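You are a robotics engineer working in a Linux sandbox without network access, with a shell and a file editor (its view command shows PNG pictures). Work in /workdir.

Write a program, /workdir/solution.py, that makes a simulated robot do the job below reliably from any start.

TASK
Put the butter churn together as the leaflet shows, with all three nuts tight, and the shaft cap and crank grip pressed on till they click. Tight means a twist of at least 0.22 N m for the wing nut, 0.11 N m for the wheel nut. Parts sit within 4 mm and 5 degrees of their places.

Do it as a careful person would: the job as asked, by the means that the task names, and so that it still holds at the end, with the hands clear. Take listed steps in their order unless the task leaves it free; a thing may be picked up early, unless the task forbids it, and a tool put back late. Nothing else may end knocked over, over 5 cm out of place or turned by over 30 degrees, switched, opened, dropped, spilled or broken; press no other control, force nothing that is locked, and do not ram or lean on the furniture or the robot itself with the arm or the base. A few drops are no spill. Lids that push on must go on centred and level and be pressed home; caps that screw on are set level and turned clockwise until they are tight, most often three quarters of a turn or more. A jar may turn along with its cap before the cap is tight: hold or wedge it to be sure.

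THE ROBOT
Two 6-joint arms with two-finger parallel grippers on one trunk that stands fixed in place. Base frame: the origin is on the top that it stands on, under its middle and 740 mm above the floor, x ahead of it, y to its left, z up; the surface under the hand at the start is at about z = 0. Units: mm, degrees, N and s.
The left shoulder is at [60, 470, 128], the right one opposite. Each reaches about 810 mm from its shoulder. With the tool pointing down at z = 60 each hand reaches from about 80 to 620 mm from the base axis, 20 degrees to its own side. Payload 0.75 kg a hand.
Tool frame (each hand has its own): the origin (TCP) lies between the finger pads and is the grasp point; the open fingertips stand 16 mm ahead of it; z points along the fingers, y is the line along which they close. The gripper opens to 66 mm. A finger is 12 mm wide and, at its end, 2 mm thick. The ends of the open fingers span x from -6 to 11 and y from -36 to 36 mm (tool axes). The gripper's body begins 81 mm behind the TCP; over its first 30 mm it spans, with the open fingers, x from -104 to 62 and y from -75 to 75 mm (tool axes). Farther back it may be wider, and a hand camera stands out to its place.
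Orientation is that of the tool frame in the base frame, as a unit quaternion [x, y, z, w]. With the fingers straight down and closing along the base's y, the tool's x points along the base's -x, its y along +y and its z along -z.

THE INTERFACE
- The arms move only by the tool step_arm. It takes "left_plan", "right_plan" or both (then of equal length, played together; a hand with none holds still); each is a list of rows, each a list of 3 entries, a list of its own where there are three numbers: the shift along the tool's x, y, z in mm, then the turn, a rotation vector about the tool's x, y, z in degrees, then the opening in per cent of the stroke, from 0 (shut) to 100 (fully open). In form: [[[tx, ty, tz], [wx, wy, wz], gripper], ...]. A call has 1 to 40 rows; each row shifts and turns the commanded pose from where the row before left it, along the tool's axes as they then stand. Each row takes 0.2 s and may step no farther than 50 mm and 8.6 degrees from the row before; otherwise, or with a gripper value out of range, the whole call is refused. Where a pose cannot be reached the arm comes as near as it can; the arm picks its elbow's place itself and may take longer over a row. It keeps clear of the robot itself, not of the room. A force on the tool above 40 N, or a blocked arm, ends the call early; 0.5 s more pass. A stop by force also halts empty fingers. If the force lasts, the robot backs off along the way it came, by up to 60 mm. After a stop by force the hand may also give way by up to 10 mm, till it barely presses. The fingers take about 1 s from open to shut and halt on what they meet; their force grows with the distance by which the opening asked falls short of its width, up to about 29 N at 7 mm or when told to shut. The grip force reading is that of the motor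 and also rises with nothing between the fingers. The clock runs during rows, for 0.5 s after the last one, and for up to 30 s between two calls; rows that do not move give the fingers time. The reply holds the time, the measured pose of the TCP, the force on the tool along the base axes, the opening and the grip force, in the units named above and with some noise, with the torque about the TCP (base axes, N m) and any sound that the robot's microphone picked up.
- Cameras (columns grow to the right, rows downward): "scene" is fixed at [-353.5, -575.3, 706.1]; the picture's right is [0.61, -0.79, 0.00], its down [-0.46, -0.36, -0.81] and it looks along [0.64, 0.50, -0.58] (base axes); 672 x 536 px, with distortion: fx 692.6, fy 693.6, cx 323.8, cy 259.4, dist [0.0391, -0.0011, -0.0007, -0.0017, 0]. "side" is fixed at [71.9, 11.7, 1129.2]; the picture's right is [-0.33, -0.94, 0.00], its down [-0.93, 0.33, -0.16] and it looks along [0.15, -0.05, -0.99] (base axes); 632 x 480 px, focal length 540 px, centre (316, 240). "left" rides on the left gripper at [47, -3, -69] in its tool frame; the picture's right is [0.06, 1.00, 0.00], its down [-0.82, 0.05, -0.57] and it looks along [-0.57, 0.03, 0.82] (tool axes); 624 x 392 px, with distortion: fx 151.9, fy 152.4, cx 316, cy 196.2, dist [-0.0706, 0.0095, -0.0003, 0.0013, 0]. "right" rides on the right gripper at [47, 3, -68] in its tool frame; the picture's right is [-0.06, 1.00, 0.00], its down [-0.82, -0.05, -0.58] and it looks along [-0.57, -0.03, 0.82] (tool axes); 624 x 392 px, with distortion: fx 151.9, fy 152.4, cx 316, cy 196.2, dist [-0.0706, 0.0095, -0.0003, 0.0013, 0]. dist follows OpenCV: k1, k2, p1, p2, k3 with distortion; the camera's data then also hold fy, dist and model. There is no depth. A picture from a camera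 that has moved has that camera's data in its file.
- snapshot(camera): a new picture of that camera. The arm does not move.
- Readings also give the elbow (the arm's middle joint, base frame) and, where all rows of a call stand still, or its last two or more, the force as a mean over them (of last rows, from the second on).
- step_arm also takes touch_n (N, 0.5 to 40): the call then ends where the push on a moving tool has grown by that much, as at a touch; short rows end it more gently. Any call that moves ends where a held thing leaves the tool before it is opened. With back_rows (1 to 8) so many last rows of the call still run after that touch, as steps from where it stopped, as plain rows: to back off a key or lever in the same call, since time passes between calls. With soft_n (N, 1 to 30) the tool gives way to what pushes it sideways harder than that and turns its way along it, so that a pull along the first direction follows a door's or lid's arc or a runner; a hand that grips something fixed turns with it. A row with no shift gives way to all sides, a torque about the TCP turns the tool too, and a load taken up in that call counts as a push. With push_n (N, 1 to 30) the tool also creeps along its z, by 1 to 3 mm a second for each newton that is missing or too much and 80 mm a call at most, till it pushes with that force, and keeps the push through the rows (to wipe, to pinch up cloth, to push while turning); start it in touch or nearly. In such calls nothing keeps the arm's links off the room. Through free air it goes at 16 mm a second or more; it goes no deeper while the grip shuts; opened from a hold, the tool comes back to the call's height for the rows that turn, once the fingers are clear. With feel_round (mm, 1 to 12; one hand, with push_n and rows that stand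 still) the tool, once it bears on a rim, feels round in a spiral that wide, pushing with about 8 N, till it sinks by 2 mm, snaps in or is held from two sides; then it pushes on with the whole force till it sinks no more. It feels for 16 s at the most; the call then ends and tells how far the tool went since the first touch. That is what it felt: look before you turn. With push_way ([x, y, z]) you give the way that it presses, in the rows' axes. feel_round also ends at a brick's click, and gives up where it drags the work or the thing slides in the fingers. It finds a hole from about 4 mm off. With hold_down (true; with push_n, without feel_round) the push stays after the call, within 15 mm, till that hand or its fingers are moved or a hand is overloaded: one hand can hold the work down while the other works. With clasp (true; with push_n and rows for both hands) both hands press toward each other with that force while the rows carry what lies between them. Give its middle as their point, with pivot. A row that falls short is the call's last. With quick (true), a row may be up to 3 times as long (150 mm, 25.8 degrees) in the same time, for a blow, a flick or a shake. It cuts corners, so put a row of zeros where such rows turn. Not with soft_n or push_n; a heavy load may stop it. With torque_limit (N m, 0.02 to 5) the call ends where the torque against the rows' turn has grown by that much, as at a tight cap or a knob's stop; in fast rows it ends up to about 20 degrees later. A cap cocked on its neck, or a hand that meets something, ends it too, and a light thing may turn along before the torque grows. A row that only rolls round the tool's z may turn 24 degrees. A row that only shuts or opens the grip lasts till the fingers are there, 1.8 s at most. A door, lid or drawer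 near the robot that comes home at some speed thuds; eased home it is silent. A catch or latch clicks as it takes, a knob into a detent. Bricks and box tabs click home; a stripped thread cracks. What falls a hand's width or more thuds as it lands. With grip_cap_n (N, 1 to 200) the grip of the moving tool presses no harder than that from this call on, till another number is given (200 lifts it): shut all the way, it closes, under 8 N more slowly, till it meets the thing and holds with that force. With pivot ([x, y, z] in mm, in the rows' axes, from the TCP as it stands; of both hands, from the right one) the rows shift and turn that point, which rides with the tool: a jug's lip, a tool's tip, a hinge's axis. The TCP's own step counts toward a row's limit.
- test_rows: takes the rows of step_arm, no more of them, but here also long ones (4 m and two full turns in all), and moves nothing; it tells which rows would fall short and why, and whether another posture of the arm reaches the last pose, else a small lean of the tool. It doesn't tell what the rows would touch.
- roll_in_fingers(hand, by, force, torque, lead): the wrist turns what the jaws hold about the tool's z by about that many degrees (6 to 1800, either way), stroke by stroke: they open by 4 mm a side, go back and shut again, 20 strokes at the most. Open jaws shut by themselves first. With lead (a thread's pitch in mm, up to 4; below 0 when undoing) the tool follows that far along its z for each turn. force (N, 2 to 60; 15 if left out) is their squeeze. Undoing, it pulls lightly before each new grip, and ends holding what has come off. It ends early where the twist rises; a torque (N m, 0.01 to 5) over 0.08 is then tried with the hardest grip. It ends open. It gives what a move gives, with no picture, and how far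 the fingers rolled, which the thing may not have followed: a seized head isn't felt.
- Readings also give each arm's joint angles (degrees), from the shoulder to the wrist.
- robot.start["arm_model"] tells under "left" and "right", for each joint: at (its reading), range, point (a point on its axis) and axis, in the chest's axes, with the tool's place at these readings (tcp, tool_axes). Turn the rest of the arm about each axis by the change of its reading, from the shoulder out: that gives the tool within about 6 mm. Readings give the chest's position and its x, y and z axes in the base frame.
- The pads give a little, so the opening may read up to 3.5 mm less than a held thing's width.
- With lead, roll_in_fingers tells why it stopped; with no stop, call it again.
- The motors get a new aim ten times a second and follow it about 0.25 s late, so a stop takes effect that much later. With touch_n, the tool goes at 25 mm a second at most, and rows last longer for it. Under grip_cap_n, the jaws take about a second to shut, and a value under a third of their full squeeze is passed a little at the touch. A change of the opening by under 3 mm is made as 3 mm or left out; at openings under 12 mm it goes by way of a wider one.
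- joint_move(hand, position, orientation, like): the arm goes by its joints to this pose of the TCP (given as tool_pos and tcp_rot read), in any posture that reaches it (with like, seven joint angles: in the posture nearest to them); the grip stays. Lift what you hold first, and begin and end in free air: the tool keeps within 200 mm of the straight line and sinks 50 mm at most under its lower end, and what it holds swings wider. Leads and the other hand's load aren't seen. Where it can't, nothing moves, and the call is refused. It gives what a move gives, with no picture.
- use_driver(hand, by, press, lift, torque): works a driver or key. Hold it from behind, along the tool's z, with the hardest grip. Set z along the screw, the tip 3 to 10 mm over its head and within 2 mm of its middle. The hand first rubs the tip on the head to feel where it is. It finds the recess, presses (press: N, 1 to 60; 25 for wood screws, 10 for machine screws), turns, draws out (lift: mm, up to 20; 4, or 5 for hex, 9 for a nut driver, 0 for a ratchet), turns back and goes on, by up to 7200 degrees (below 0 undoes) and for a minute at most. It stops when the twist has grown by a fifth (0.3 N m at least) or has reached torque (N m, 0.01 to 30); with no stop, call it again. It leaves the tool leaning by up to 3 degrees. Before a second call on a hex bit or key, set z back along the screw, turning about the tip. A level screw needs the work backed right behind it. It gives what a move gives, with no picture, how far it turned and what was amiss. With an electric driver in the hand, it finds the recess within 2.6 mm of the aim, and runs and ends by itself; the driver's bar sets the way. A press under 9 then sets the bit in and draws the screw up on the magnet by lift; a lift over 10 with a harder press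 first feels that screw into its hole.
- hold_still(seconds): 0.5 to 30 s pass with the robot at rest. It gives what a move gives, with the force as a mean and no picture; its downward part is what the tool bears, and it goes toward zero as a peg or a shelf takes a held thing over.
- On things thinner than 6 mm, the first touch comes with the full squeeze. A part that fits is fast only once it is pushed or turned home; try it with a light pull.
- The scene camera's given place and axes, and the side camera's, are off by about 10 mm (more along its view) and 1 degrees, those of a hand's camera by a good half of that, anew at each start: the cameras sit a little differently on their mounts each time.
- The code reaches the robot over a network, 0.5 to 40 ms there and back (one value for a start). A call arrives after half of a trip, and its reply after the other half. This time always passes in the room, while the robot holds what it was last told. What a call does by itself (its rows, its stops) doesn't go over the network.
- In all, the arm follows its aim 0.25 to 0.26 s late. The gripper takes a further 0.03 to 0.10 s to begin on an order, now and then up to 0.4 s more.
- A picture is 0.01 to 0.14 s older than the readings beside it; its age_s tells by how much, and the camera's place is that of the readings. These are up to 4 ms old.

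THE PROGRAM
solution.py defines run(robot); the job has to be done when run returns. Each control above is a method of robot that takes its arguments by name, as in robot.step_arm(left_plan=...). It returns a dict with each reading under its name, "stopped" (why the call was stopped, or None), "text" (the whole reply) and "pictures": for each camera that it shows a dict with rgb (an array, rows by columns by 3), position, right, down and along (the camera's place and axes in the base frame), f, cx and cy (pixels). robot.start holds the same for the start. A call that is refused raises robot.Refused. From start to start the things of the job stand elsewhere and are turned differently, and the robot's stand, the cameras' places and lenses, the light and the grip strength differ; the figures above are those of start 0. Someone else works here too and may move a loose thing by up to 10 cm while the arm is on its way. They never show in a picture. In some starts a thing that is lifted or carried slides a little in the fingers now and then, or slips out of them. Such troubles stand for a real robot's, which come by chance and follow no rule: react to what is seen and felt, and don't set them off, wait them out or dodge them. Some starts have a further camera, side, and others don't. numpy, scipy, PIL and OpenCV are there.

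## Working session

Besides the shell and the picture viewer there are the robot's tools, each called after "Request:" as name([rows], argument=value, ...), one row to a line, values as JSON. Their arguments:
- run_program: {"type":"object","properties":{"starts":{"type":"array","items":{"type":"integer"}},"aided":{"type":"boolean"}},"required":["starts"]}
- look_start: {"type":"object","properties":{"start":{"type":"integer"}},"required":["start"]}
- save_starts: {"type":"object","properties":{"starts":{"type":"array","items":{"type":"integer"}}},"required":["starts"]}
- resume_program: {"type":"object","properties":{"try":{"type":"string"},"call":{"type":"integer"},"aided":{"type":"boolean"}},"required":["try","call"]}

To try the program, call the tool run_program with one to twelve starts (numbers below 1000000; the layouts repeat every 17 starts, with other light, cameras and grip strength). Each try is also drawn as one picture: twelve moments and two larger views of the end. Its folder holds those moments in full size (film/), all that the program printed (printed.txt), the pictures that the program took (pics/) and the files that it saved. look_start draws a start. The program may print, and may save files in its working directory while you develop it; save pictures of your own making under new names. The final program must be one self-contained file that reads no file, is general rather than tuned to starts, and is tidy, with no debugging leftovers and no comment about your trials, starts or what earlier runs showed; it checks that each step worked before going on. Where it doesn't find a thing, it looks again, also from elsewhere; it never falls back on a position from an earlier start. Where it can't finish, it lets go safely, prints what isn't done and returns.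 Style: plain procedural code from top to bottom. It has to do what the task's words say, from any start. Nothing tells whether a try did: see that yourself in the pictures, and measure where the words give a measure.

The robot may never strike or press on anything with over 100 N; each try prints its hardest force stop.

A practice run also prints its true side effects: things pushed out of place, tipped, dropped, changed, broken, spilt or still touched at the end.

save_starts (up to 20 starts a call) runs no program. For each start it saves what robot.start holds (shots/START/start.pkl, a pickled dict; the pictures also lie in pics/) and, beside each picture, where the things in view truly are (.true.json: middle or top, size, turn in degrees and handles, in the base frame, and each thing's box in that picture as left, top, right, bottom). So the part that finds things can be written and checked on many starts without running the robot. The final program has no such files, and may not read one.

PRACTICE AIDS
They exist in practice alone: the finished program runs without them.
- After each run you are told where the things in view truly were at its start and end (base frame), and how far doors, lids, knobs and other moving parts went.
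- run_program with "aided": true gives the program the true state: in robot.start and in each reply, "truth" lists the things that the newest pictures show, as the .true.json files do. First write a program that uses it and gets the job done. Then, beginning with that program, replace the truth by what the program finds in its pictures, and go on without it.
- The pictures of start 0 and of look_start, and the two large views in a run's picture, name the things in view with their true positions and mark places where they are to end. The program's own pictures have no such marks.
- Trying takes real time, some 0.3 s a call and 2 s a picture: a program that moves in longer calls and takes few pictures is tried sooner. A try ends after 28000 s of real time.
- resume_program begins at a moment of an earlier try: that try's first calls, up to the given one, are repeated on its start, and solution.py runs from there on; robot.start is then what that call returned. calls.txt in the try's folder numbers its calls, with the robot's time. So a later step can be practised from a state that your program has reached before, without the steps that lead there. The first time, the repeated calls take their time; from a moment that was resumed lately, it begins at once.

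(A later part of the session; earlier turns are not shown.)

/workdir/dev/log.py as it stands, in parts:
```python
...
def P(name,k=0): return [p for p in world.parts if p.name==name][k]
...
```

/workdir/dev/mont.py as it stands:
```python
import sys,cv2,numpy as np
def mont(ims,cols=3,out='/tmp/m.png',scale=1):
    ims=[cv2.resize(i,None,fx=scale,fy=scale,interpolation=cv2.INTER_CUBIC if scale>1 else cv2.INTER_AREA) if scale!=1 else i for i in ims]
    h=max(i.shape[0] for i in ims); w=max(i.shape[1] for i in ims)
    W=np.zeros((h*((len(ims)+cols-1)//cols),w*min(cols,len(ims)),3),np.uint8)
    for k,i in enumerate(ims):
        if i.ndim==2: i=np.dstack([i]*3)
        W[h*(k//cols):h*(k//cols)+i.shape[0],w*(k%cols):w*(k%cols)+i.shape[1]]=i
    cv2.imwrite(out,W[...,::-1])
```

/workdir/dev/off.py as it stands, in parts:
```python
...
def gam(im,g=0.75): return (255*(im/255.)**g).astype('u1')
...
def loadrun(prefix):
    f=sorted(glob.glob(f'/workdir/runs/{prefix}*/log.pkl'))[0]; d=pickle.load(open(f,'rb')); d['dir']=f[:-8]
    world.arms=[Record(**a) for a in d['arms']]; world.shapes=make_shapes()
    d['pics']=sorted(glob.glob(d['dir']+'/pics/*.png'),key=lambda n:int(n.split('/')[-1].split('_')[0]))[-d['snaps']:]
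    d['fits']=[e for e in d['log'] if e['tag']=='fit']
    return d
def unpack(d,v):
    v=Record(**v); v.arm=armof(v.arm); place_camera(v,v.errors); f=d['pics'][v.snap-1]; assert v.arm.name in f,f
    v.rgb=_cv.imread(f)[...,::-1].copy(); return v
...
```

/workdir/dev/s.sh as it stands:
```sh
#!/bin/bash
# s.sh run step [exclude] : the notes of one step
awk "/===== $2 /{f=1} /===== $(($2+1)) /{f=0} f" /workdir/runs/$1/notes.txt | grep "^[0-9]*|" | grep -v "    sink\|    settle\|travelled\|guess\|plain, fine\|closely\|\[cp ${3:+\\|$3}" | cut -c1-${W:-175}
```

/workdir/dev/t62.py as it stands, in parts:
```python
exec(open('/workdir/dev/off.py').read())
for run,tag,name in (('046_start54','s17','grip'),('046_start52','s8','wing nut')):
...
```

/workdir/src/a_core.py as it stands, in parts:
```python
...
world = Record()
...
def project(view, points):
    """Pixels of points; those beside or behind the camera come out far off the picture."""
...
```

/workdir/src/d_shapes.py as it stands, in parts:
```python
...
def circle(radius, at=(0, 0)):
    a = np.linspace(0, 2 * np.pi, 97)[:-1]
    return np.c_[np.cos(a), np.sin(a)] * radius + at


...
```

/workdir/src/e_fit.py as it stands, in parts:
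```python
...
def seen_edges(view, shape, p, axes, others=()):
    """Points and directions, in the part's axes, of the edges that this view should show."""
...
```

```bash
cd /workdir; cat > /tmp/t.py <<'E'
exec(open('/workdir/dev/off.py').read())
ims=[]
for run,calls in (('047_start69',(285,290)),('047_start68',(285,292,296))):
    d=loadrun(run)
    for k,e in enumerate(d['fits']):
        if e['name']=='shaft' and e['call'] in calls and len(e['views'])==1:
            last=(k,e)
            if k+1<len(d['fits']) and d['fits'][k+1]['call']==e['call']: continue
            v=unpack(d,e['views'][0]); p,A,s=e['out']
            im=gam(v.rgb).copy(); P,W=seen_edges(v,world.shapes['shaft'],p,A)
            im=cv2.resize(im[0:392,186:446],None,fx=2,fy=2,interpolation=cv2.INTER_CUBIC)
            for u in project(v,P@A.T+p): cv2.circle(im,(int((u[0]-186+.5)*2),int((u[1]+.5)*2)),1,(0,255,255),-1)
            cv2.putText(im,'%s %d %.2f'%(run[-2:],e['call'],s),(3,12),0,.45,(255,255,0)); ims.append(im[100:700,90:430])
            print(run,e['call'],(p-v.p)@v.axes,s)
cv2.imwrite('/tmp/m.png',np.hstack(ims)[...,::-1])
E
python3 /tmp/t.py
```

```text
047_start69 285 [  2.98   0.51 124.67] 0.5862849336454425
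047_start69 290 [ 13.16  -1.17 128.57] 0.4847437365759164
047_start68 285 [  1.07   0.64 126.53] 0.5054378041464588
047_start68 292 [-12.07   1.39 141.96] 0.44929052917382306
047_start68 296 [ -6.61  -0.61 142.45] 0.777081528321901
```

View /tmp/m.png

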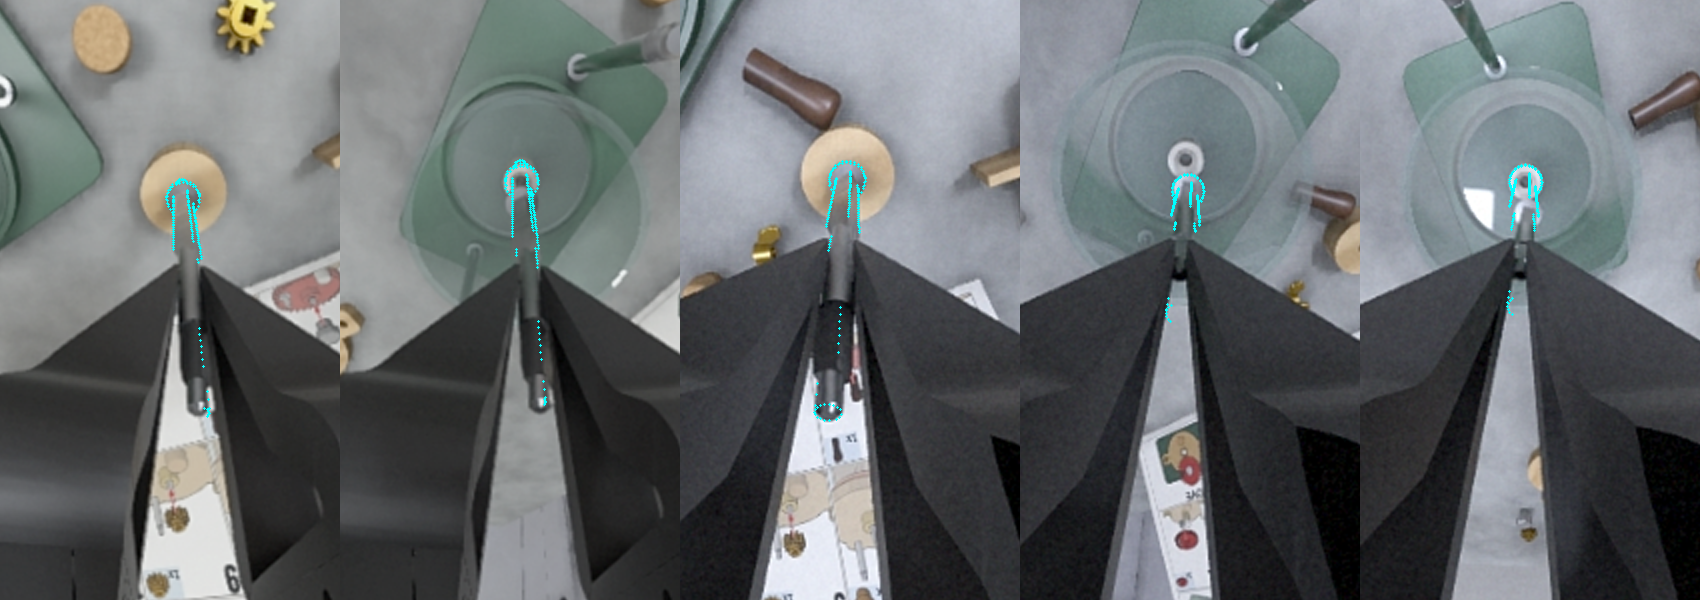

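```bash
cd /workdir; cat > /tmp/t.py <<'E'
exec(open('/workdir/dev/off.py').read())
ims=[]
for run,calls in (('047_start69',(285,287,290)),('047_start68',(285,287,292,296)),('047_start60',None),('047_start64',None)):
    d=loadrun(run); seenv=set()
    L=[l for l in open(d['dir']+'/notes.txt') if 'in place shaft' in l or 'hold shaft' in l]
    snaps=sorted({int(l.split()[0].split('|')[1]) for l in L})[:4 if calls else 3]
    print(run,[l.strip()[:70] for l in L[:5]])
    for s in snaps[(0 if calls else 1):]:
        im=gam(cv2.imread(d['pics'][s-1])[...,::-1])
        im=cv2.resize(im[110:270,290:342],None,fx=3,fy=3,interpolation=cv2.INTER_CUBIC) if 0 else cv2.resize(im[105:275,296:346],None,fx=3.2,fy=3.2,interpolation=cv2.INTER_CUBIC)
        cv2.putText(im,'%s %d'%(run[-2:],s),(3,12),0,.45,(255,255,0)); ims.append(im)
cv2.imwrite('/tmp/m.png',np.hstack(ims)[...,::-1])
E
python3 /tmp/t.py; grep -h "shaft" runs/04[5-7]_*/notes.txt | grep "in place\|hold shaft" | cut -c1-110 | awk '{print}' | grep "in place" | awk '{printf "%s %s %s| ", $5,$6,$NF}' | fold -w 200 | head -12
```

```text
047_start69 ['285|90 hold shaft [-0.42  0.7  -0.02] [-0.21 -0.08 -0.31] 0.59', '287|91 in place shaft 0.52 133 <rel(-127,93) z30.0 y-89.0 t0>', '290|92 in place shaft 0.09 133 <rel(1,1) z48.0 y-118.0 t1>', '290|92 hold shaft [10.17 -1.68  3.9 ] [0.85 4.64 7.28] 0.48']
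047_start68 ['285|92 hold shaft [-0.13  0.61  0.1 ] [ 0.14 -0.12  0.08] 0.51', '287|93 in place shaft 0.14 105 <rel(-9,154) z28.0 y-90.0 t1>', '287|93 hold shaft [-2.7  -0.6   0.31] [ 0.3  -1.14  0.16] 0.57', '292|94 in place shaft 0.13 110 <rel(9,5) z16.0 y-144.0 t5>', '292|94 hold shaft [-10.44   1.35  15.12] [-0.42 -5.54 -0.4 ] 0.45']
047_start60 ['300|90 hold shaft [-0.41  1.96 -0.  ] [-0.42 -0.08  1.52] 0.48', '302|91 in place shaft 0.07 104 <rel(-32,173) z27.0 y-91.0 t0>', '302|91 hold shaft [-2.64 -0.74  0.65] [ 0.32 -1.46  1.61] 0.61', '305|92 in place shaft 0.46 101 <rel(-0,-1) z47.0 y-121.0 t1>', '305|92 hold shaft [ 1.62 -0.41 -0.17] [0.17 0.47 1.71] 0.56']
047_start64 ['189|69 hold shaft [-0.39  2.29  0.16] [-0.63 -0.3   0.97] 0.58', '191|70 in place shaft 0.05 97 <rel(-164,37) z29.0 y-89.0 t1>', '191|70 hold shaft [-3.83 -0.9   0.3 ] [ 0.43 -1.76  0.15] 0.58', '194|71 in place shaft 0.74 80 <rel(2,1) z48.0 y-104.0 t1>']
0.31 85 t1>| 0.70 77 t0>| 0.56 108 t0>| 0.45 111 t0>| 0.54 99 t0>| 0.47 99 t1>| 0.76 92 t0>| 0.20 139 t0>| 0.74 145 t1>| 0.05 77 t1>| 0.34 66 t0>| 0.23 60 t1>| 0.22 118 t0>| 0.49 118 t0>| 0.31 71 t1>|
 0.62 60 t1>| 0.11 156 t1>| 0.39 154 t1>| 0.40 137 t0>| 0.45 132 t0>| 0.42 106 t1>| 0.62 115 t1>| 0.18 92 t1>| 0.58 85 t2>| 0.28 160 t0>| 0.48 148 t0>| 0.21 107 t1>| 0.70 98 t0>| 0.07 104 t0>| 0.46 10
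1 t1>| 0.06 66 t1>| 0.46 56 t0>| 0.34 110 t0>| 0.71 92 t0>| 0.32 99 t0>| 0.56 106 t1>| 0.05 97 t1>| 0.74 80 t1>| 0.30 124 t0>| 0.59 109 t1>| 0.37 137 t1>| 0.60 137 t1>| 0.14 105 t1>| 0.13 110 t5>| 0.4
1 35 t6>| 0.27 53 t7>| 0.23 55 t10>| 0.12 65 t12>| 0.28 59 t11>| 0.19 61 t9>| 0.32 66 t10>| 0.24 64 t11>| 0.22 55 t10>| 0.20 58 t11>| 0.05 46 t12>| 0.08 45 t14>| 0.30 47 t16>| 0.48 43 t15>| 0.52 133 t
0>| 0.09 133 t1>| 0.04 79 t1>| 0.70 72 t0>| 
```

View /tmp/m.png

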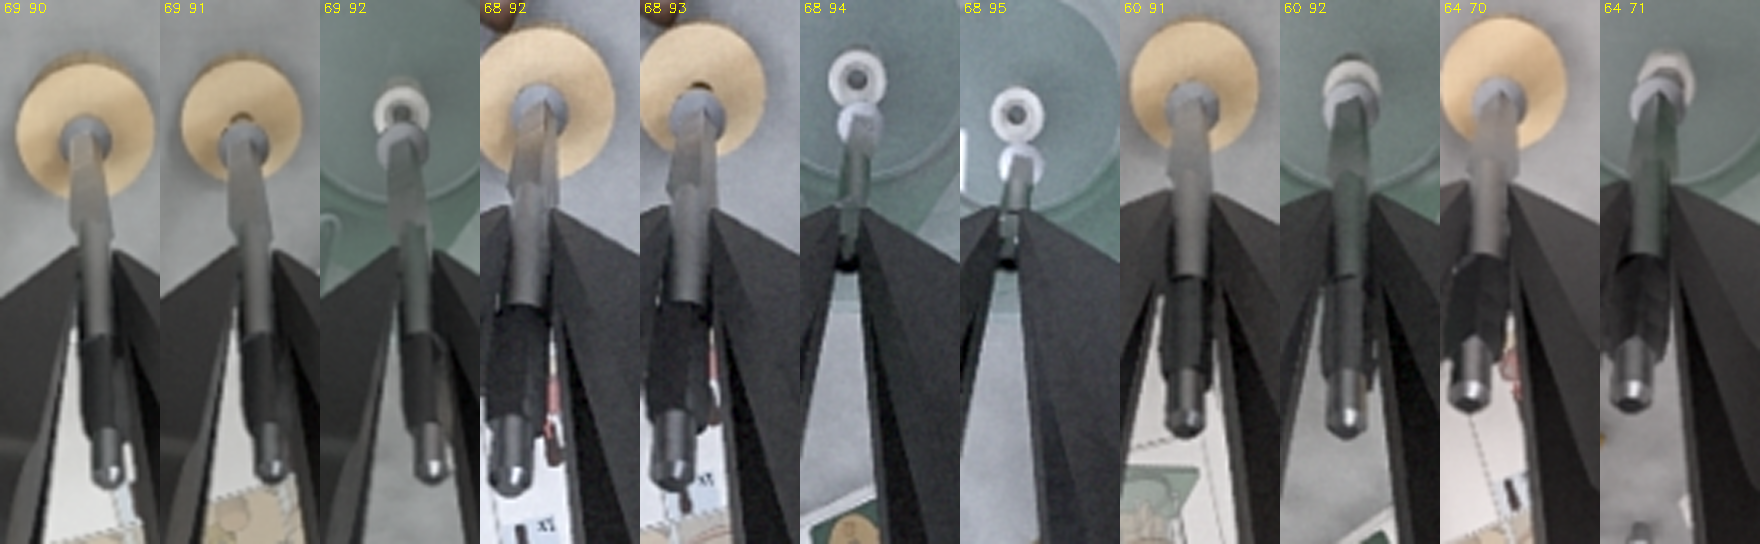

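```bash
cd /workdir; W=230 dev/s.sh 047_start66 0 | head -40; cat src/j_survey.py
```

```text
0|0 ===== 0 finding the parts clock 0 cpu 0
24|8 leaflet 238 110 7 527.04 -8.63
88|38 calibrated 30 0.99
88|38 leaflet 250 92 -1 520.52 81.76
171|74 STOPPED left stopped in row 14 (left hand): the force on the tool passed its limit at 57 N (the readings are from after the stop); the commanded pose is now the measured one [481.16 231.26 133.07] [-8.1  7.   3.7]
171|74 ASTRAY [13.18 -9.85 -0.07  1.35 15.76 -3.08] [-40.79  16.87  16.51  -4.8   18.61  31.21] clock: 380.6 left_tool_pos: [479.9, 242.8, 130.1] left_tcp_rot: [0.432, 0.858, -0.022, 0.277] left_contact_force: [-8.1, 7.0, 3.7] lef
174|75 STOPPED left stopped in row 15 (left hand): the force on the tool passed its limit at 55 N (the readings are from after the stop); the commanded pose is now the measured one [479.18 208.08  99.82] [-2.3  5.1  2.5]
174|75 ASTRAY [ 7.53 -6.17 -0.14  7.34  9.92 57.48] [ -36.87   17.13   19.    -15.56   16.29 -105.32] clock: 385.3 left_tool_pos: [479.1, 220.1, 97.0] left_tcp_rot: [-0.205, 0.933, -0.22, 0.197] left_contact_force: [-2.3, 5.1, 2.5
176|76 examine holder 2 [455.27  99.57   0.  ] [0. 0. 1.] 0.0 0.13 <no truth>
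191|82 STOPPED left stopped in row 14 (left hand): the force on the tool passed its limit at 48 N (the readings are from after the stop); the commanded pose is now the measured one [481.7  231.44 133.8 ] [-2.6  4.9  2.5]
191|82 ASTRAY [13.2  -9.93  0.06  1.04 15.23 -2.79] [-40.69  16.8   16.63  -4.81  18.57  31.22] clock: 421.2 left_tool_pos: [480.5, 243.0, 130.8] left_tcp_rot: [0.431, 0.857, -0.023, 0.281] left_contact_force: [-2.6, 4.9, 2.5] lef
194|83 STOPPED left stopped in row 14 (left hand): the force on the tool passed its limit at 40 N (the readings are from after the stop); the commanded pose is now the measured one [478.91 203.52 102.55] [-2.6  3.6 -0.1]
194|83 ASTRAY [ 7.24 -6.19 -0.34  5.54  9.43 65.47] [ -36.77   17.06   19.12  -15.62   16.25 -105.26] clock: 425.4 left_tool_pos: [479.0, 215.4, 99.8] left_tcp_rot: [-0.149, 0.941, -0.218, 0.21] left_contact_force: [-2.6, 3.6, -0.
196|84 examine holder 2 [456.11 100.49   0.  ] [0. 0. 1.] 0.0 0.16 <no truth>
212|90 STOPPED left stopped in row 14 (left hand): the force on the tool passed its limit at 63 N (the readings are from after the stop); the commanded pose is now the measured one [482.96 231.45 133.87] [-1.9  3.7  4.4]
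212|90 ASTRAY [13.29 -9.61 -0.54  1.22 15.89 -2.85] [-40.74  16.79  16.64  -4.81  18.57  31.22] clock: 462.9 left_tool_pos: [481.7, 243.0, 130.9] left_tcp_rot: [0.432, 0.858, -0.022, 0.278] left_contact_force: [-1.9, 3.7, 4.4] lef
215|91 STOPPED left stopped in row 13 (left hand): the force on the tool passed its limit at 40 N (the readings are from after the stop); the commanded pose is now the measured one [479.77 205.99 102.84] [-3.6  5.   5. ]
215|91 ASTRAY [ 7.14 -6.24 -0.49  8.42  9.84 68.56] [ -36.81   17.06   19.13  -15.62   16.24 -105.25] clock: 466.9 left_tool_pos: [479.8, 218.2, 99.9] left_tcp_rot: [-0.104, 0.949, -0.198, 0.224] left_contact_force: [-3.6, 5.0, 5.
217|92 examine holder 2 [455.76 104.68   0.  ] [0. 0. 1.] 0.0 0.17 <no truth>
217|92 TROUBLE the holder cannot be made out
239|100 leaflet 239 123 11 530.77 -52.69
304|130 calibrated 30 0.94
304|130 leaflet 257 114 -2 518.85 74.45
320|136 STOPPED left stopped in row 17 (left hand): the force on the tool passed its limit at 46 N (the readings are from after the stop); the commanded pose is now the measured one [485.16 213.24 134.27] [3.  2.8 3.1]
320|136 ASTRAY [ 14.68 -15.76   0.75  13.28  23.76  24.22] [ -39.81   26.84    8.63  -32.27   19.33 -112.97] clock: 692.9 left_tool_pos: [483.6, 222.3, 134.1] left_tcp_rot: [-0.584, 0.768, -0.264, 0.008] left_contact_force: [3.0, 
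323|137 STOPPED left stopped in row 5 (left hand): the force on the tool passed its limit at 58 N (the readings are from after the stop); the commanded pose is now the measured one [493.61 175.04 135.8 ] [-4.2  5.5  0.8]
323|137 ASTRAY [15.57 -7.91 -2.73  1.89 11.1  -6.34] [-45.42  20.02  13.96 -19.56  18.89 -69.59] clock: 695.5 left_tool_pos: [494.0, 186.1, 134.0] left_tcp_rot: [-0.461, 0.823, -0.317, 0.096] left_contact_force: [-4.2, 5.5, 0.8] l
325|138 examine holder 2 [392.55   8.73   0.  ] [0. 0. 1.] 0.0 0.00 <no truth>
340|144 STOPPED left stopped in row 15 (left hand): the force on the tool passed its limit at 41 N (the readings are from after the stop); the commanded pose is now the measured one [451.21 144.3   82.72] [  3.9 -11.7  -3.2]
340|144 ASTRAY [ 8.28 -4.57 -0.39  0.81  4.59  4.44] [-45.45  25.33   2.41  -6.67  44.45 -51.52] clock: 734.9 left_tool_pos: [450.2, 155.0, 82.2] left_tcp_rot: [-0.112, 0.98, -0.138, 0.088] left_contact_force: [3.9, -11.7, -3.2] l
345|146 examine holder 2 [391.99   5.95   0.  ] [0. 0. 1.] 0.0 0.01 <no truth>
364|154 examine holder 2 [401.86 227.59   0.  ] [0. 0. 1.] 0.0 0.35 <no truth>
364|154 TROUBLE the holder cannot be made out
386|162 leaflet 322 147 -4 483.8 162.09
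451|192 calibrated 30 0.93
451|192 leaflet 302 123 -1 516.48 66.01
452|192 STOPPED left stopped in row 13 (left hand): the force on the tool passed its limit at 49 N (the readings are from after the stop); the commanded pose is now the measured one [480.72 231.94 133.9 ] [-2.1  3.9  2.7]
452|192 ASTRAY [13.62 -9.93 -0.21  1.83 15.99 -3.07] [-41.67  16.76  16.64  -3.18  18.56  29.1 ] clock: 982.5 left_tool_pos: [479.6, 243.5, 131.3] left_tcp_rot: [0.43, 0.859, -0.014, 0.277] left_contact_force: [-2.1, 3.9, 2.7] lef
455|193 STOPPED left stopped in row 6 (left hand): the force on the tool passed its limit at 40 N (the readings are from after the stop); the commanded pose is now the measured one [478.52 241.21 119.72] [ 8.1 -4.2 -0.4]
455|193 ASTRAY [ 10.42 -11.28   7.67   4.02  -6.31 122.99] [ -37.76   19.67    7.93   -4.98   44.43 -115.95] clock: 985.0 left_tool_pos: [476.7, 252.3, 117.5] left_tcp_rot: [0.282, 0.929, -0.049, 0.236] left_contact_force: [8.1, -


# ---------------------------------------------------------------- the first look round

HIGH = 350
# Poses of the hand: bearing and distance from the shoulder, height, yaw, pitch and roll.
MAIN_POSES = ((0, 280, 230, 60, 0, 0), (0, 480, 230, 0, 20, 0), (-15, 400, 260, -90, 0, 15), (-20, 520, 225, 40, 25, 0),
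              (-30, 300, 225, -40, -12, 0), (-40, 450, 240, 90, 0, -15), (-45, 540, 225, -20, 15, 10), (-55, 330, 260, 20, 10, 18),
              (-62, 500, 225, -80, 5, 0), (-70, 540, 230, 60, 12, -12), (-80, 380, 225, 110, 0, 0), (-90, 280, 240, -30, 15, -15))
BACK_POSES = ((-105, 360, 230, 20, 15, 0), (-120, 420, 230, -40, 20, 0), (-130, 300, 240, 30, 10, 0), (-150, 300, 230, 70, 15, 0))
LEAFLET_POSES = ((-62, 400, HIGH, 50, 10), (-33, 390, HIGH, -3, 32))
LEAFLET_LEAN, LEAFLET_WIDTH, LEAFLET_HEIGHT = 0.5, 430, 280


def survey_pose(arm, out, radius, z, yaw=0, pitch=0, roll=0):
    """A pose given for the left arm, by its bearing and distance from the shoulder; mirrored for the right one."""
    side = np.sign(arm.shoulder[1])
    axes = rot_z(side * out) @ rot_y(-pitch) @ rot_x(side * roll) @ facing(side * yaw)
    return at_height(arm.shoulder + polar(radius, side * out), z), axes


def rise(arm):
    """Lifts the hand straight up over everything, leaning it outward where the reach ends."""
    path, out = [], bearing(arm.p - arm.shoulder)
    for z in np.linspace(arm.p[2], max(HIGH, arm.p[2]), 8)[1:]:
        for pitch in range(0, 60, 2):
            axes = rot_z(out) @ rot_y(-pitch) @ rot_z(-out) @ arm.axes
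            if within_reach(arm, at_height(arm.p, z), axes, 590):
                path.append(joints_for(arm, at_height(arm.p, z), axes))
                break
    follow(arm, path)


def go_high(arm, p, axes):
    goal = joints_for(arm, p, axes)
    path = np.linspace(arm.q, goal, int(abs(goal - arm.q).max() / 10) + 2)[1:]
    if follow(arm, [(raised(arm, q, HIGH) or [q])[-1] for q in path], 45):
        raise Trouble(world.reply["stopped"])


def track_corners(first, second):
    """Rays to the corners that two pictures from nearly the same place share."""
    one, two = (cv2.cvtColor(view.rgb, cv2.COLOR_RGB2GRAY) for view in (first, second))
    corners = cv2.goodFeaturesToTrack(one, 900, 0.01, 4)
    there, found, _ = cv2.calcOpticalFlowPyrLK(one, two, corners, None, winSize=(13, 13), maxLevel=3)
    back = cv2.calcOpticalFlowPyrLK(two, one, there, None, winSize=(13, 13), maxLevel=3)[0]
    good = (found[:, 0] > 0) & (norm(back - corners)[:, 0] < 0.7)
    return (first, camera_rays(first, corners[good])), (second, camera_rays(second, there[good]))


def leaflet_tracks(arm):
    """Corners seen in pairs of pictures from high up."""
    tracks = []
    for out, *rest in LEAFLET_POSES:
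        pair = []
        for step in (0, 4.5):
            go_high(arm, *survey_pose(arm, out + step, *rest))
            pair.append(look(arm))
        tracks.append(track_corners(*pair))
    go_high(arm, *survey_pose(arm, 0, 250, HIGH))
    return tracks


def triangulate(one, two):
    (first, a), (second, b) = one, two
    a, b = a @ first.frame.T, b @ second.frame.T
    across = np.cross(a, b)
    size = np.maximum(norm(across), 1e-6)
    depth = (np.cross(second.eye - first.eye, b) * across).sum(1) / size ** 2
    good = (depth > 60) & (abs(across @ (second.eye - first.eye)) / size < 0.01 * depth)
    return (first.eye + a * depth[:, None])[good]


def find_leaflet(tracks, slack):
    """Finds the leaning sheet among the corners that stand above the table, and marks it and its stand as obstacles."""
    points = np.vstack([triangulate(*track) for track in tracks])
    points = points[(points[:, 2] > 40) & (points[:, 2] < LEAFLET_HEIGHT + slack) & (norm(points[:, :2] - [300, 0]) < 600)]
    best = np.zeros(0, int), 0, 0
    for yaw in range(-100, 101):
        offsets = points @ polar(1, yaw, -LEAFLET_LEAN)
        counts = (abs(offsets - offsets[:, None]) < slack).sum(1)
        if len(points) and counts.max() > len(best[0]):
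            near = np.flatnonzero(abs(offsets - offsets[counts.argmax()]) < slack)
            best = near, yaw, np.median(offsets[near])
    near, yaw, offset = best
    if len(near) < 40:
        raise Trouble("the leaflet's stand is not found")
    along = points[near] @ polar(1, yaw + 90)
    middle = np.percentile(along[abs(along - np.median(along)) < LEAFLET_WIDTH * 0.8], [1.5, 98.5]).mean()
    side = LEAFLET_WIDTH / 2 - 10
    balls = [rod((22 + LEAFLET_LEAN * z, -side, z), (22 + LEAFLET_LEAN * z, side, z), 20, 28) for z in range(0, LEAFLET_HEIGHT, 25)]
    balls += [rod((150, y, 0), (150, y, 250), 20, 40) for y in (-150, 150)] + [rod((x, -side, -10), (x, side, -10), 20, 50) for x in (70, 120, 170)]
    world.leaflet_balls = moved(np.vstack(balls), rot_z(yaw) @ [offset, middle, 0], rot_z(yaw)) + [0, 0, 0, 2 * slack - 12]
    note('leaflet', len(points), len(near), yaw, offset, middle)


def survey_views(arm, poses, margin):
    """Pictures from these poses, or from as much above them as the obstacles ask for."""
    views = []
    for pose in poses:
        low = joints_for(arm, *survey_pose(arm, *pose))
        for q in [low] + raised(arm, low, HIGH):
            path = (within_reach(arm, *true_pose(arm, q), 599) and clearance(arm, q, obstacles(arm)) > margin
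                    and route(arm, arm.q, q, margin))
            if path:
                go(arm, path)
                views.append(look(arm))
                find_table(views[-1])
                break
    return views
```

View /workdir/runs/047_start66/film.png

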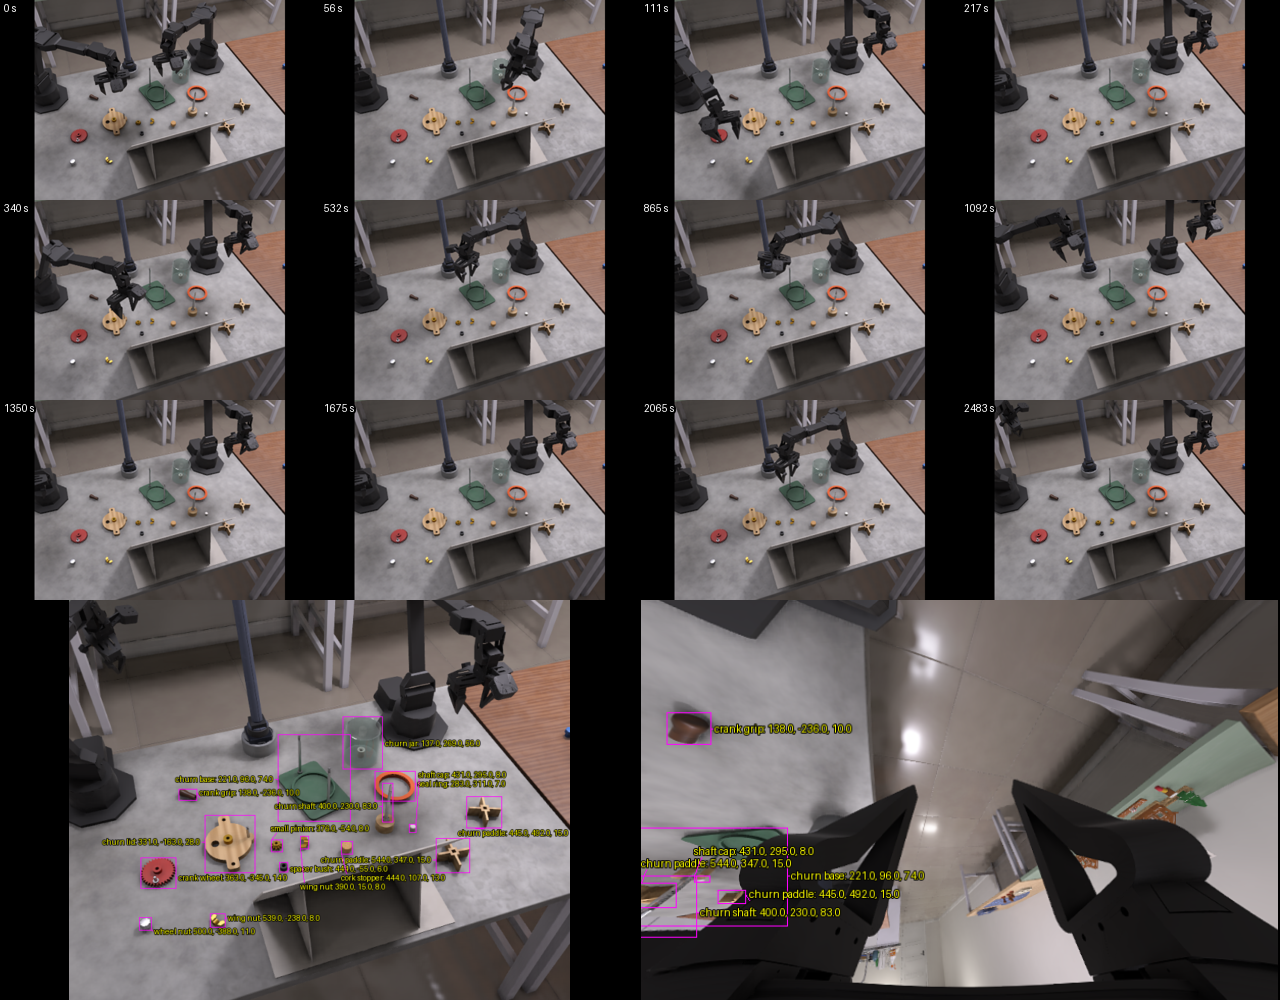

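```bash
cd /workdir; cat src/k_find.py
```

```text
# ---------------------------------------------------------------- finding the parts

# The range of each part's colour against the table's, in logarithms: lightness, red over green, green over blue.
BRASS = (-0.95, 0.1), (0.1, 0.35), (0.4, 1.1)
PALE_WOOD = (-0.35, 0.2), (0.1, 0.25), (0.19, 0.38)
COLOURS = {
    "base": ((-0.5, -0.1), (-0.26, -0.13), (0.03, 0.14)),
    "lid": PALE_WOOD,
    "seal": ((-0.6, -0.1), (0.4, 0.9), (0.22, 0.55)),
    "wheel": ((-0.8, -0.1), (0.55, 1.4), (-0.05, 0.16)),
    "jar": ((-0.2, 0.0), (-0.12, -0.04), (-0.01, 0.03)),
    "paddle": ((-1.1, 0.1), (0.1, 0.27), (0.2, 0.45)),
    "holder": PALE_WOOD,
    "grip": ((-1.3, -0.4), (0.12, 0.4), (0.02, 0.18)),
    "cork": ((-0.4, 0.15), (0.15, 0.28), (0.26, 0.42)),
    "pinion": BRASS,
    "wing nut": BRASS,
    "spacer": ((-1.5, -0.4), (-0.05, 0.04), (-0.06, 0.04)),
    "cap": ((0.14, 0.7), (-0.04, 0.04), (-0.04, 0.04)),
    "wheel nut": ((-0.7, 0.5), (-0.04, 0.04), (-0.05, 0.04)),
}
BARE_TABLE = (-0.06, 0.06), (-0.02, 0.02), (-0.02, 0.02)
SHADED_TABLE = (-0.3, 0.12), (-0.03, 0.03), (-0.03, 0.03)


def rests(part):
    """The ways in which a part may rest: its axes and the height of its origin."""
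    ways = [(np.eye(3), 0)]
    if part.name in ("wing nut", "grip") or part.dropped and part.name in LYING:
        ways.append(LYING[part.name])
    if part.dropped and part.name == "wing nut":
        ways.append((rot_x(124), 12.7))
    if part.dropped and part.name in ("cork", "pinion", "wheel nut"):
        ways.append((rot_x(180), part.shape.height - 10))
    return ways


def open_pixels(view):
    """The pixels of a view that neither the hand nor the jar hides."""
    mask, jar = np.zeros(view.rgb.shape[:2], np.uint8), named("jar")
    mask[2:175, 2:-2] = 1
    if jar.found:
        rims = project(view, moved(jar.shape.balls, jar.p, jar.axes)[:, :3])
        cv2.fillPoly(mask, [cv2.convexHull(rims.astype(np.int32))], 0)
    return mask


def top_view(views):
    """The table as seen from above, in colours against the table's own: the median of the five best views of each cell."""
    grid = MAP + np.float32([0, 0, 7])
    layers, weights = np.full((5,) + MAP.shape, np.inf, np.float32), np.zeros((5,) + MAP.shape[:2], np.float32)
    for view in views:
        pixels, distance = project(view, grid), norm(grid - view.eye)
        shown = sample(open_pixels(view), pixels) * (distance < 1.9 * view.eye[2])
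        tones = np.log(view.rgb.astype(np.float32) + 6) - np.float32(view.table_light + view.table_hue)
        weight = shown * view.eye[2] ** 2 / distance ** 4
        better = weight > weights.min(0)
        cells = (weights.argmin(0)[better], *np.nonzero(better))
        layers[cells], weights[cells] = sample(tones, pixels)[better], weight[better]
    count = (weights > 0).sum(0)
    tones = np.take_along_axis(np.sort(layers, 0), ((count - 1).clip(0) // 2)[None, ..., None], 0)[0]
    tones[count == 0] = -3
    light = tones.mean(2)
    grey = np.float32((abs(tones - light[..., None]).max(2) < 0.04) & (abs(light) < 0.6))
    around = masked_blur(light, grey, 10)
    around = masked_blur(light, grey * (abs(light - around) < 0.1), 8)
    return np.dstack([light - around, tones[..., 0] - tones[..., 1], tones[..., 1] - tones[..., 2]])


def likeness(top, colour):
    """How well each cell of the top view agrees with a range of colours, from 0 to 1."""
    low, high = np.float32(colour).T
    slack = np.float32([0.03, 0.006, 0.006]) + 0.12 * np.minimum(abs(low), abs(high))
    return np.exp(-0.5 * ((np.maximum(np.maximum(low - top, top - high), 0) / slack) ** 2).sum(2))


def silhouette(shape, p, axes, half):
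    """The cells round the origin that a part covers."""
    marks = np.arange(-3 * half - 1, 3 * half + 2) * CELL / 3
    points = np.stack(np.meshgrid(marks, marks, [2.0, 7.0, 12.0], indexing="ij"), -1)
    covered = inside(shape, (points.reshape(-1, 3) - p) @ axes).reshape(points.shape[:3]).any(2)
    return cv2.resize(np.float32(covered), (2 * half + 1,) * 2, interpolation=cv2.INTER_AREA)


def free_cells(but=None):
    """The cells of the map that no known thing covers."""
    free = np.ones(MAP.shape[:2], np.float32)
    feet = [hoop(105, 0, 8, arm.shoulder[:2]) for arm in world.arms] + [hoop(60, 0, 8, (-10, 0)), world.leaflet_balls]
    for balls in feet + [footprint(part) for part in world.parts if part.found and part is not but]:
        outline = cv2.convexHull(np.round(map_pixels(balls)).astype(np.int32))
        cv2.fillPoly(free, [outline], 0)
        cv2.polylines(free, [outline], True, 0, 5)
    return free


def lies_free(part):
    return sample(free_cells(part), map_pixels(middle(part))) > 0.5


def candidates(part, axes, z, top, count):
    """The likeliest poses in the top view of a part that rests in this way, each with its score."""
    shape = world.shapes.get(part.name + " from afar", part.shape)
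    p = at_height(-axes[:, 2] * (shape.height - 10) / 2, z)
    half = int(max(shape.radius, 25) / CELL) + 12
    body = silhouette(shape, p, axes, half)
    away = ndimage.distance_transform_edt(body < 0.3) * CELL - {"jar": 14, "paddle": 7}.get(part.name, 0)
    rim = np.float32((away > 3) & (away < 11))
    like = likeness(top, COLOURS[part.name]) * (1 - likeness(top, BARE_TABLE)) * free_cells()
    unlike = np.maximum(like, 0.6 * (1 - likeness(top, SHADED_TABLE)))
    period = 360 if abs(axes[2, 2]) < 0.9 else shape.period * (shape.radius > 44 or part.name == "wing nut")
    yaws, scores = np.arange(0, max(period, 1), 6 if shape.radius > 60 else 15), []
    for yaw in yaws:
        turn = cv2.getRotationMatrix2D((half, half), float(yaw), 1)
        within, around = (cv2.warpAffine(k, turn, k.shape) / k.sum() for k in (body, rim))
        scores.append(cv2.filter2D(like, -1, within) - cv2.filter2D(unlike, -1, around))
    score, found = np.max(scores, 0), []
    while len(found) < count and score.max() > 0.05:
        cell = np.unravel_index(score.argmax(), score.shape)
        turn = rot_z(yaws[np.argmax([s[cell] for s in scores])])
        found.append(Record(name=part.name, shape=shape, p=MAP[cell] + turn @ p, axes=turn @ axes, score=score[cell]))
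        score[norm(MAP - MAP[cell]) < max(1.2 * shape.radius, 22)] = -1
    return found


def nearest_views(views, p, count):
    """The views that show a point of the table best."""
    shown = [view for view in views for u, v in [project(view, p)] if 20 < u < view.rgb.shape[1] - 20 and 15 < v < 170]
    return sorted(shown, key=lambda view: norm(view.eye - p))[:count]


def refit_either_way(part, views, spread):
    """Fits a part as it is taken to lie and, where that may be mistaken, also turned about."""
    turns = range(0, 360, 30) if part.name == "wheel" else (0, 180) if part.name == "lid" or abs(part.axes[2, 2]) < 0.9 else (0,)
    guesses = [Record(**{**vars(part), "p": middle(part) + rot_z(turn) @ (part.p - middle(part)),
                         "axes": rot_z(turn) @ part.axes, "stands_for": part}) for turn in turns]
    supports = [refit(guess, views, spread) for guess in guesses]
    best = int(np.argmax([support * crispness(views, guess) ** 0.5 for guess, support in zip(guesses, supports)]))
    part.p, part.axes = guesses[best].p, guesses[best].axes
    return supports[best]


def find_parts(views, wanted):
    """Finds parts by their colour and outline from above, and proves each by its edges in the views."""
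    for part in wanted:
        part.found = False
    if named("shaft").in_holder:
        named("shaft").found = named("holder").found
    top = top_view(views)
    for part in wanted:
        guesses, proven = [guess for rest in rests(part) for guess in candidates(part, *rest, top, 8)], []
        for guess in sorted(guesses, key=lambda guess: -guess.score)[:3 if part.shape.radius > 50 else 8]:
            near = nearest_views(views, middle(guess), 6)
            guess.support = refit_either_way(guess, near, {"jar": 8, "paddle": 9, "wheel nut": 14}.get(part.name, 4))
            merit = (guess.score + (2.5 if len(near) > 1 else 1.7) * guess.support - 0.4 * sum(norm(guess.p - p) < 25 for p in part.looked_at)
                     - part.p.any() * np.clip(norm((guess.p - part.p)[:2]) / 250 - 0.4, 0, 0.8))
            note('guess', part.name, guess.p, '%.2f %.2f' % (guess.score, guess.support), len(near))
            if guess.support > 0.2 and lies_free(guess):
                proven.append((merit, len(proven), guess))
                if merit > 1.8:
                    break
        if proven:
            guess = max(proven)[2]
            part.p, part.axes, part.support, part.found = guess.p, guess.axes, guess.support, True
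        if proven and part.name == "jar":
            top = top_view(views)
        if proven and part.name == "holder" and named("shaft").in_holder:
            named("shaft").p, named("shaft").found = part.p + 4 * UP, True


def search(wanted):
    """Looks for parts again: first round the place where they were, then all over the table from new places."""
    for turn, count in ((0, 6), (5, 32), (-5, 32)):
        poses = [(arm, (out + turn, radius, z, yaw + 5 * turn, pitch, roll))
                 for arm in world.arms for out, radius, z, yaw, pitch, roll in MAIN_POSES + BACK_POSES]
        nearness = [min(norm((survey_pose(arm, *pose)[0] - part.p)[:2]) for part in wanted) for arm, pose in poses]
        poses = [poses[n] for n in sorted(np.argsort(nearness)[:count])]
        views = []
        for arm in world.arms:
            if any(owner is arm for owner, _ in poses):
                make_way(arm)
                views += survey_views(arm, [pose for owner, pose in poses if owner is arm], 20)
        find_parts(views, wanted)
        wanted = [part for part in wanted if not part.found]
        if not wanted:
            return
    raise Missing("the %s is not to be found" % wanted[0].name)


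def survey():
    """Finds the leaflet's stand, calibrates both arms and finds all parts."""
    for arm in world.arms:
        arm.errors = np.zeros(17)
        reset_aim(arm)
        rise(arm)
    for arm in world.arms:
        go_high(arm, *survey_pose(arm, 0, 250, HIGH))
    tracks = [track for arm in world.arms for track in leaflet_tracks(arm)]
    find_leaflet(tracks, 25)
    views = []
    for arm in world.arms:
        views += survey_views(arm, MAIN_POSES, 20) + survey_views(arm, BACK_POSES, 30)
        park(arm)
    gap = calibrate(views, ((16, 1), (10, 2), (4, 4)))
    note('calibrated', len(views), gap)
    if gap > 3:
        raise Trouble("the arms cannot be calibrated")
    for track in tracks:
        for view, _ in track:
            place_camera(view)
    find_leaflet(tracks, 7)
    wanted = [part for part in world.parts if part.name in COLOURS]
    find_parts(views, wanted)
    if not all(part.found for part in wanted):
        search([part for part in wanted if not part.found])
    for part in wanted:
        if not is_seen(part, part.support - 0.05):
            examine(part)
    corners = [part.p for part in world.parts] + [arm.shoulder for arm in world.arms]
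    world.table = cv2.convexHull(np.float32(corners)[:, :2].copy())


def stands_in_holder(shaft):
    """Fits the holder to pictures from close by, and the shaft in it; tells whether the shaft is there."""
    holder = named("holder")
    for _ in range(3):
        shaft.p, shaft.axes, shaft.found, shaft.in_holder = holder.p + 4 * UP, rot_z(bearing(shaft.axes[:, 0])), True, True
        arm = nearest_arm(holder.p)
        make_way(arm)
        views = look_round(arm, holder.p + 100 * UP, 145, (30, 45), (-40, 40))
        if is_seen(holder, refit(holder, views, 3)):
            shaft.p, shaft.axes, support = fit(views, shaft.shape, holder.p + 4 * UP, shaft.axes, [1, 1, 0, 1, 1, 30])
            note('examine shaft', len(views), shaft.p, '%.2f' % support, seen('shaft'))
            shaft.found = shaft.in_holder = is_seen(shaft, support)
            return shaft.found
        holder.looked_at.append(holder.p)
        search([holder])
    raise Trouble("the shaft's holder cannot be made out")


def examine(part):
    """Fits a loose part to pictures from close by; searches for it where it is gone."""
    where = part.p
    if part.name == "shaft" and (part.in_holder or not part.found):
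        if stands_in_holder(part):
            return
        part.p, part.dropped = where, True
    for _ in range(3):
        searched = not part.found
        if searched:
            search([part])
        arm = nearest_arm(part.p)
        make_way(arm)
        views = look_round(arm, middle(part), 92 + 0.8 * part.shape.radius + 0.6 * part.shape.height, (55, 68, 42), (-35, 35))
        support = fit_closely(part, views)
        note('examine', part.name, len(views), part.p, part.axes[:, 2], bearing(part.axes[:, 0]), '%.2f' % support, seen(part.name))
        if is_seen(part, support) and (lies_free(part) or not searched):
            if part.name == "pinion" and upright(part):
                find_square(part, views + look_round(arm, part.p + 16 * UP, 78, (70, 60), (-45, 45)))
            return
        part.found = False
        part.looked_at.append(part.p)
    raise Trouble("the %s cannot be made out" % part.name)


def fit_closely(part, views):
    """Fits a resting part by its plain shape, in each way that it may have come to rest, then by its teeth if it has any."""
    plain = world.shapes.get(part.name + " from afar", world.shapes[part.name])
    guesses = [Record(**{**vars(part), "shape": plain, "stands_for": part})]
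    for axes, z in rests(part) if part.dropped else ():
        for yaw in (0, 45, 90, 135) if abs(axes[2, 2]) < 0.9 else (bearing(part.axes[:, 0]),):
            p = at_height(middle(part) - rot_z(yaw) @ axes[:, 2] * (plain.height - 10) / 2, z)
            guesses.append(Record(**{**vars(guesses[0]), "p": p, "axes": rot_z(yaw) @ axes}))
    supports = [refit_either_way(guess, views, 6 if part.dropped else 3.5) for guess in guesses]
    best, support = guesses[int(np.argmax(supports))], max(supports)
    part.p, part.axes, part.shape = best.p, best.axes, world.shapes[part.name] if upright(best) else plain
    if part.shape is not plain:
        spread = [2.5, 2.5, 0, 0, 0, 4] if part.name == "wheel" else [1, 1, 0, 0, 0, 15]
        part.p, part.axes, fine = fit(views, part.shape, part.p, part.axes, spread, neighbours(part))
        support = max(support, fine)
    if part.name == "wheel":
        find_pin(part, views)
    note('closely', np.array(supports), support)
    return support


def find_pin(wheel, views):
    """Turns the wheel's model on by whole teeth till its crank pin agrees with the views."""
    turns = [rot_z(11.25 * k) @ wheel.axes for k in range(-16, 16)]
    supports = [fit(views, world.shapes["crank pin"], wheel.p, axes, [0.3, 0.3, 0, 0, 0, 0.5], search=False)[2] for axes in turns]
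    note('pin', np.argmax(supports) - 16, np.sort(supports)[-3:])
    wheel.axes = turns[int(np.argmax(supports))]


def find_square(pinion, views):
    """Turns the pinion's model on by whole teeth till its square hole agrees with the views."""
    pinion.p, pinion.axes, _ = fit(views, pinion.shape, pinion.p, pinion.axes, [0.7, 0.7, 0.5, 0, 0, 4], neighbours(pinion))
    turns = [rot_z(36 * k) @ pinion.axes for k in range(5)]
    supports = [fit(views, world.shapes["pinion's hole"], pinion.p, axes, [0.2, 0.2, 0.2, 0, 0, 0.3], search=False)[2] for axes in turns]
    pinion.axes = turns[int(np.argmax(supports))]
    note('square', len(views), np.array(supports), bearing(pinion.axes[:, 0]), seen('pinion'))
```

```bash
cd /workdir; grep "guess holder\|guess cork\|examine holder\|guess wing" runs/047_start66/notes.txt | head -24 | cut -c1-120; echo; for r in runs/04[5-7]_*; do echo -n "$(basename $r): "; grep "guess holder" $r/notes.txt | head -3 | awk '{printf "%s/%s(%s) ", $(NF-2),$(NF-1),$NF}'; echo -n " | cork "; grep "guess cork" $r/notes.txt | head -3 | awk '{printf "%s/%s ", $(NF-2),$(NF-1)}'; echo; done; grep -n -B1 -A2 '"holder"\|"cork"' src/d_shapes.py
```

```text
88|38 guess holder [413.68 244.31   0.  ] 0.41 0.14 2
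88|38 guess holder [455.29 100.53   0.  ] 0.30 0.28 6
88|38 guess holder [393.83   9.77   0.  ] 0.07 0.21 6
88|38 guess cork [409.92 238.18   0.  ] 0.31 0.26 2
88|38 guess cork [388.72 234.28   0.  ] 0.25 0.12 2
88|38 guess wing nut [ 541.87 -251.92    7.79] 0.73 0.44 5
88|38 guess wing nut [394.46  20.68   7.82] 0.72 0.46 6
176|76 examine holder 2 [455.27  99.57   0.  ] [0. 0. 1.] 0.0 0.13 <no truth>
189|82 guess holder [455.56 101.51   0.  ] 0.43 0.28 3
196|84 examine holder 2 [456.11 100.49   0.  ] [0. 0. 1.] 0.0 0.16 <no truth>
210|90 guess holder [455.22 101.22   0.  ] 0.41 0.29 3
217|92 examine holder 2 [455.76 104.68   0.  ] [0. 0. 1.] 0.0 0.17 <no truth>
304|130 guess holder [411.2  242.08   0.  ] 0.40 0.15 2
304|130 guess holder [455.78  99.54   0.  ] 0.33 0.29 6
304|130 guess holder [392.55   8.73   0.  ] 0.06 0.24 6
304|130 guess cork [446.41 102.98   0.  ] 0.56 0.62 6
304|130 guess wing nut [ 541.65 -252.6     7.79] 0.74 0.43 5
318|136 guess wing nut [726.34  52.82   0.  ] 0.50 0.12 2
318|136 guess wing nut [756.15 103.37   0.  ] 0.46 0.16 2
318|136 guess wing nut [725.97  52.11   7.8 ] 0.42 -0.00 1
318|136 guess wing nut [757.21 -55.22   0.  ] 0.40 0.11 1
318|136 guess wing nut [744.81  98.63   7.81] 0.38 0.12 2
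318|136 guess wing nut [767.74 -45.52   7.84] 0.33 0.27 1
318|136 guess wing nut [739.96 162.83   0.  ] 0.15 0.03 2

045_start54:  | cork 
046_start44: 0.37/0.27(6) 0.26/0.56(4) 0.05/0.30(5)  | cork 0.50/0.69 
046_start45: 0.34/0.58(4) 0.15/0.21(3) 0.13/0.10(4)  | cork 0.27/0.66 
046_start47: 0.31/0.53(3) 0.25/0.19(3) 0.07/0.13(6)  | cork 0.42/0.63 
046_start48: 0.27/0.60(5) 0.27/0.30(4) 0.09/0.18(4)  | cork 0.43/0.71 
046_start49: 0.32/0.28(6) 0.27/0.51(2) 0.07/0.52(3)  | cork 0.63/0.71 
046_start51: 0.27/0.28(4) 0.22/0.51(3)  | cork 0.36/0.68 
046_start52: 0.23/0.48(3) 0.12/0.22(3)  | cork 0.25/0.68 
046_start53: 0.48/0.53(6) 0.50/0.52(6) 0.11/0.23(6)  | cork 0.06/0.33 0.16/0.62 0.09/0.24 
046_start54: 0.36/0.53(4) 0.16/0.24(3) 0.05/0.13(5)  | cork 0.26/0.69 
046_start56: 0.39/0.30(6) 0.37/0.56(6) 0.08/0.08(6)  | cork 0.66/0.73 0.68/0.74 
046_start57: 0.32/0.58(4) 0.30/0.23(6) 0.14/0.17(2)  | cork 0.49/0.69 
046_start58: 0.39/0.28(6) 0.30/0.52(4)  | cork 0.68/0.71 
047_start59: 0.44/0.44(6) 0.18/0.30(5) 0.05/0.20(6)  | cork 0.38/0.64 
047_start60: 0.30/0.53(5) 0.24/0.27(6) 0.09/0.16(6)  | cork 0.29/0.71 
047_start61: 0.40/0.53(4) 0.35/0.24(6)  | cork 0.53/0.66 
047_start62: 0.34/0.51(4) 0.22/0.23(4) 0.08/0.18(6)  | cork 0.24/0.65 
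047_start63: 0.36/0.29(6) 0.33/0.56(5) 0.07/0.21(6)  | cork 0.76/0.71 
047_start64: 0.29/0.55(3) 0.27/0.17(3)  | cork 0.42/0.65 
047_start65: 0.30/0.36(6) 0.29/0.60(6) 0.09/0.15(4)  | cork 0.62/0.72 
047_start66: 0.41/0.14(2) 0.30/0.28(6) 0.07/0.21(6)  | cork 0.31/0.26 0.25/0.12 0.56/0.62 
047_start67: 0.35/0.48(6) 0.31/0.24(6) 0.05/0.11(5)  | cork 0.51/0.67 
047_start68: 0.21/0.19(4) 0.18/-0.02(2) 0.08/0.38(2)  | cork 0.24/0.62 
047_start69: 0.30/0.50(3) 0.14/0.24(4)  | cork 0.20/0.71 
047_start72: 0.42/0.52(3) 0.36/0.18(6) 0.07/0.15(6)  | cork 0.65/0.62 
136-                           disc(6.6, 30, 31.5, hole=True, rims=TOP)], 5, clear=True),
137:        "holder": make_shape([disc(22, 0, 26)], 3),
138-        "shaft": make_shape([disc(3.5, 0, 25, rims=BOTTOM), disc(9, 25, 29), slab(square(8), 29, 94, rims=NEITHER),
139-                             disc(3.5, 96, 136, rims=NEITHER), slab(square(5), 136, 151, rims=NEITHER),
--
148-                                disc(4.4, 0, 11.3, hole=True)], 1.2, 180),
149:        "cork": make_shape([turned([(0, 8.2), (2, 9.2), (11, 9.2)], rims=BOTTOM), disc(12.9, 11, 25.3)], 1.5),
150-        "pinion": make_shape([slab(gear(10, 9, 13.8, 3.8, 3, 1.5) @ rot_z(18)[:2, :2].T, 0, 9.7), disc(8, 9.7, 16, rims=TOP),
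151-                              slab(square(5.9), 0, 16, hole=True, rims=TOP)], 1.2, 180),
```

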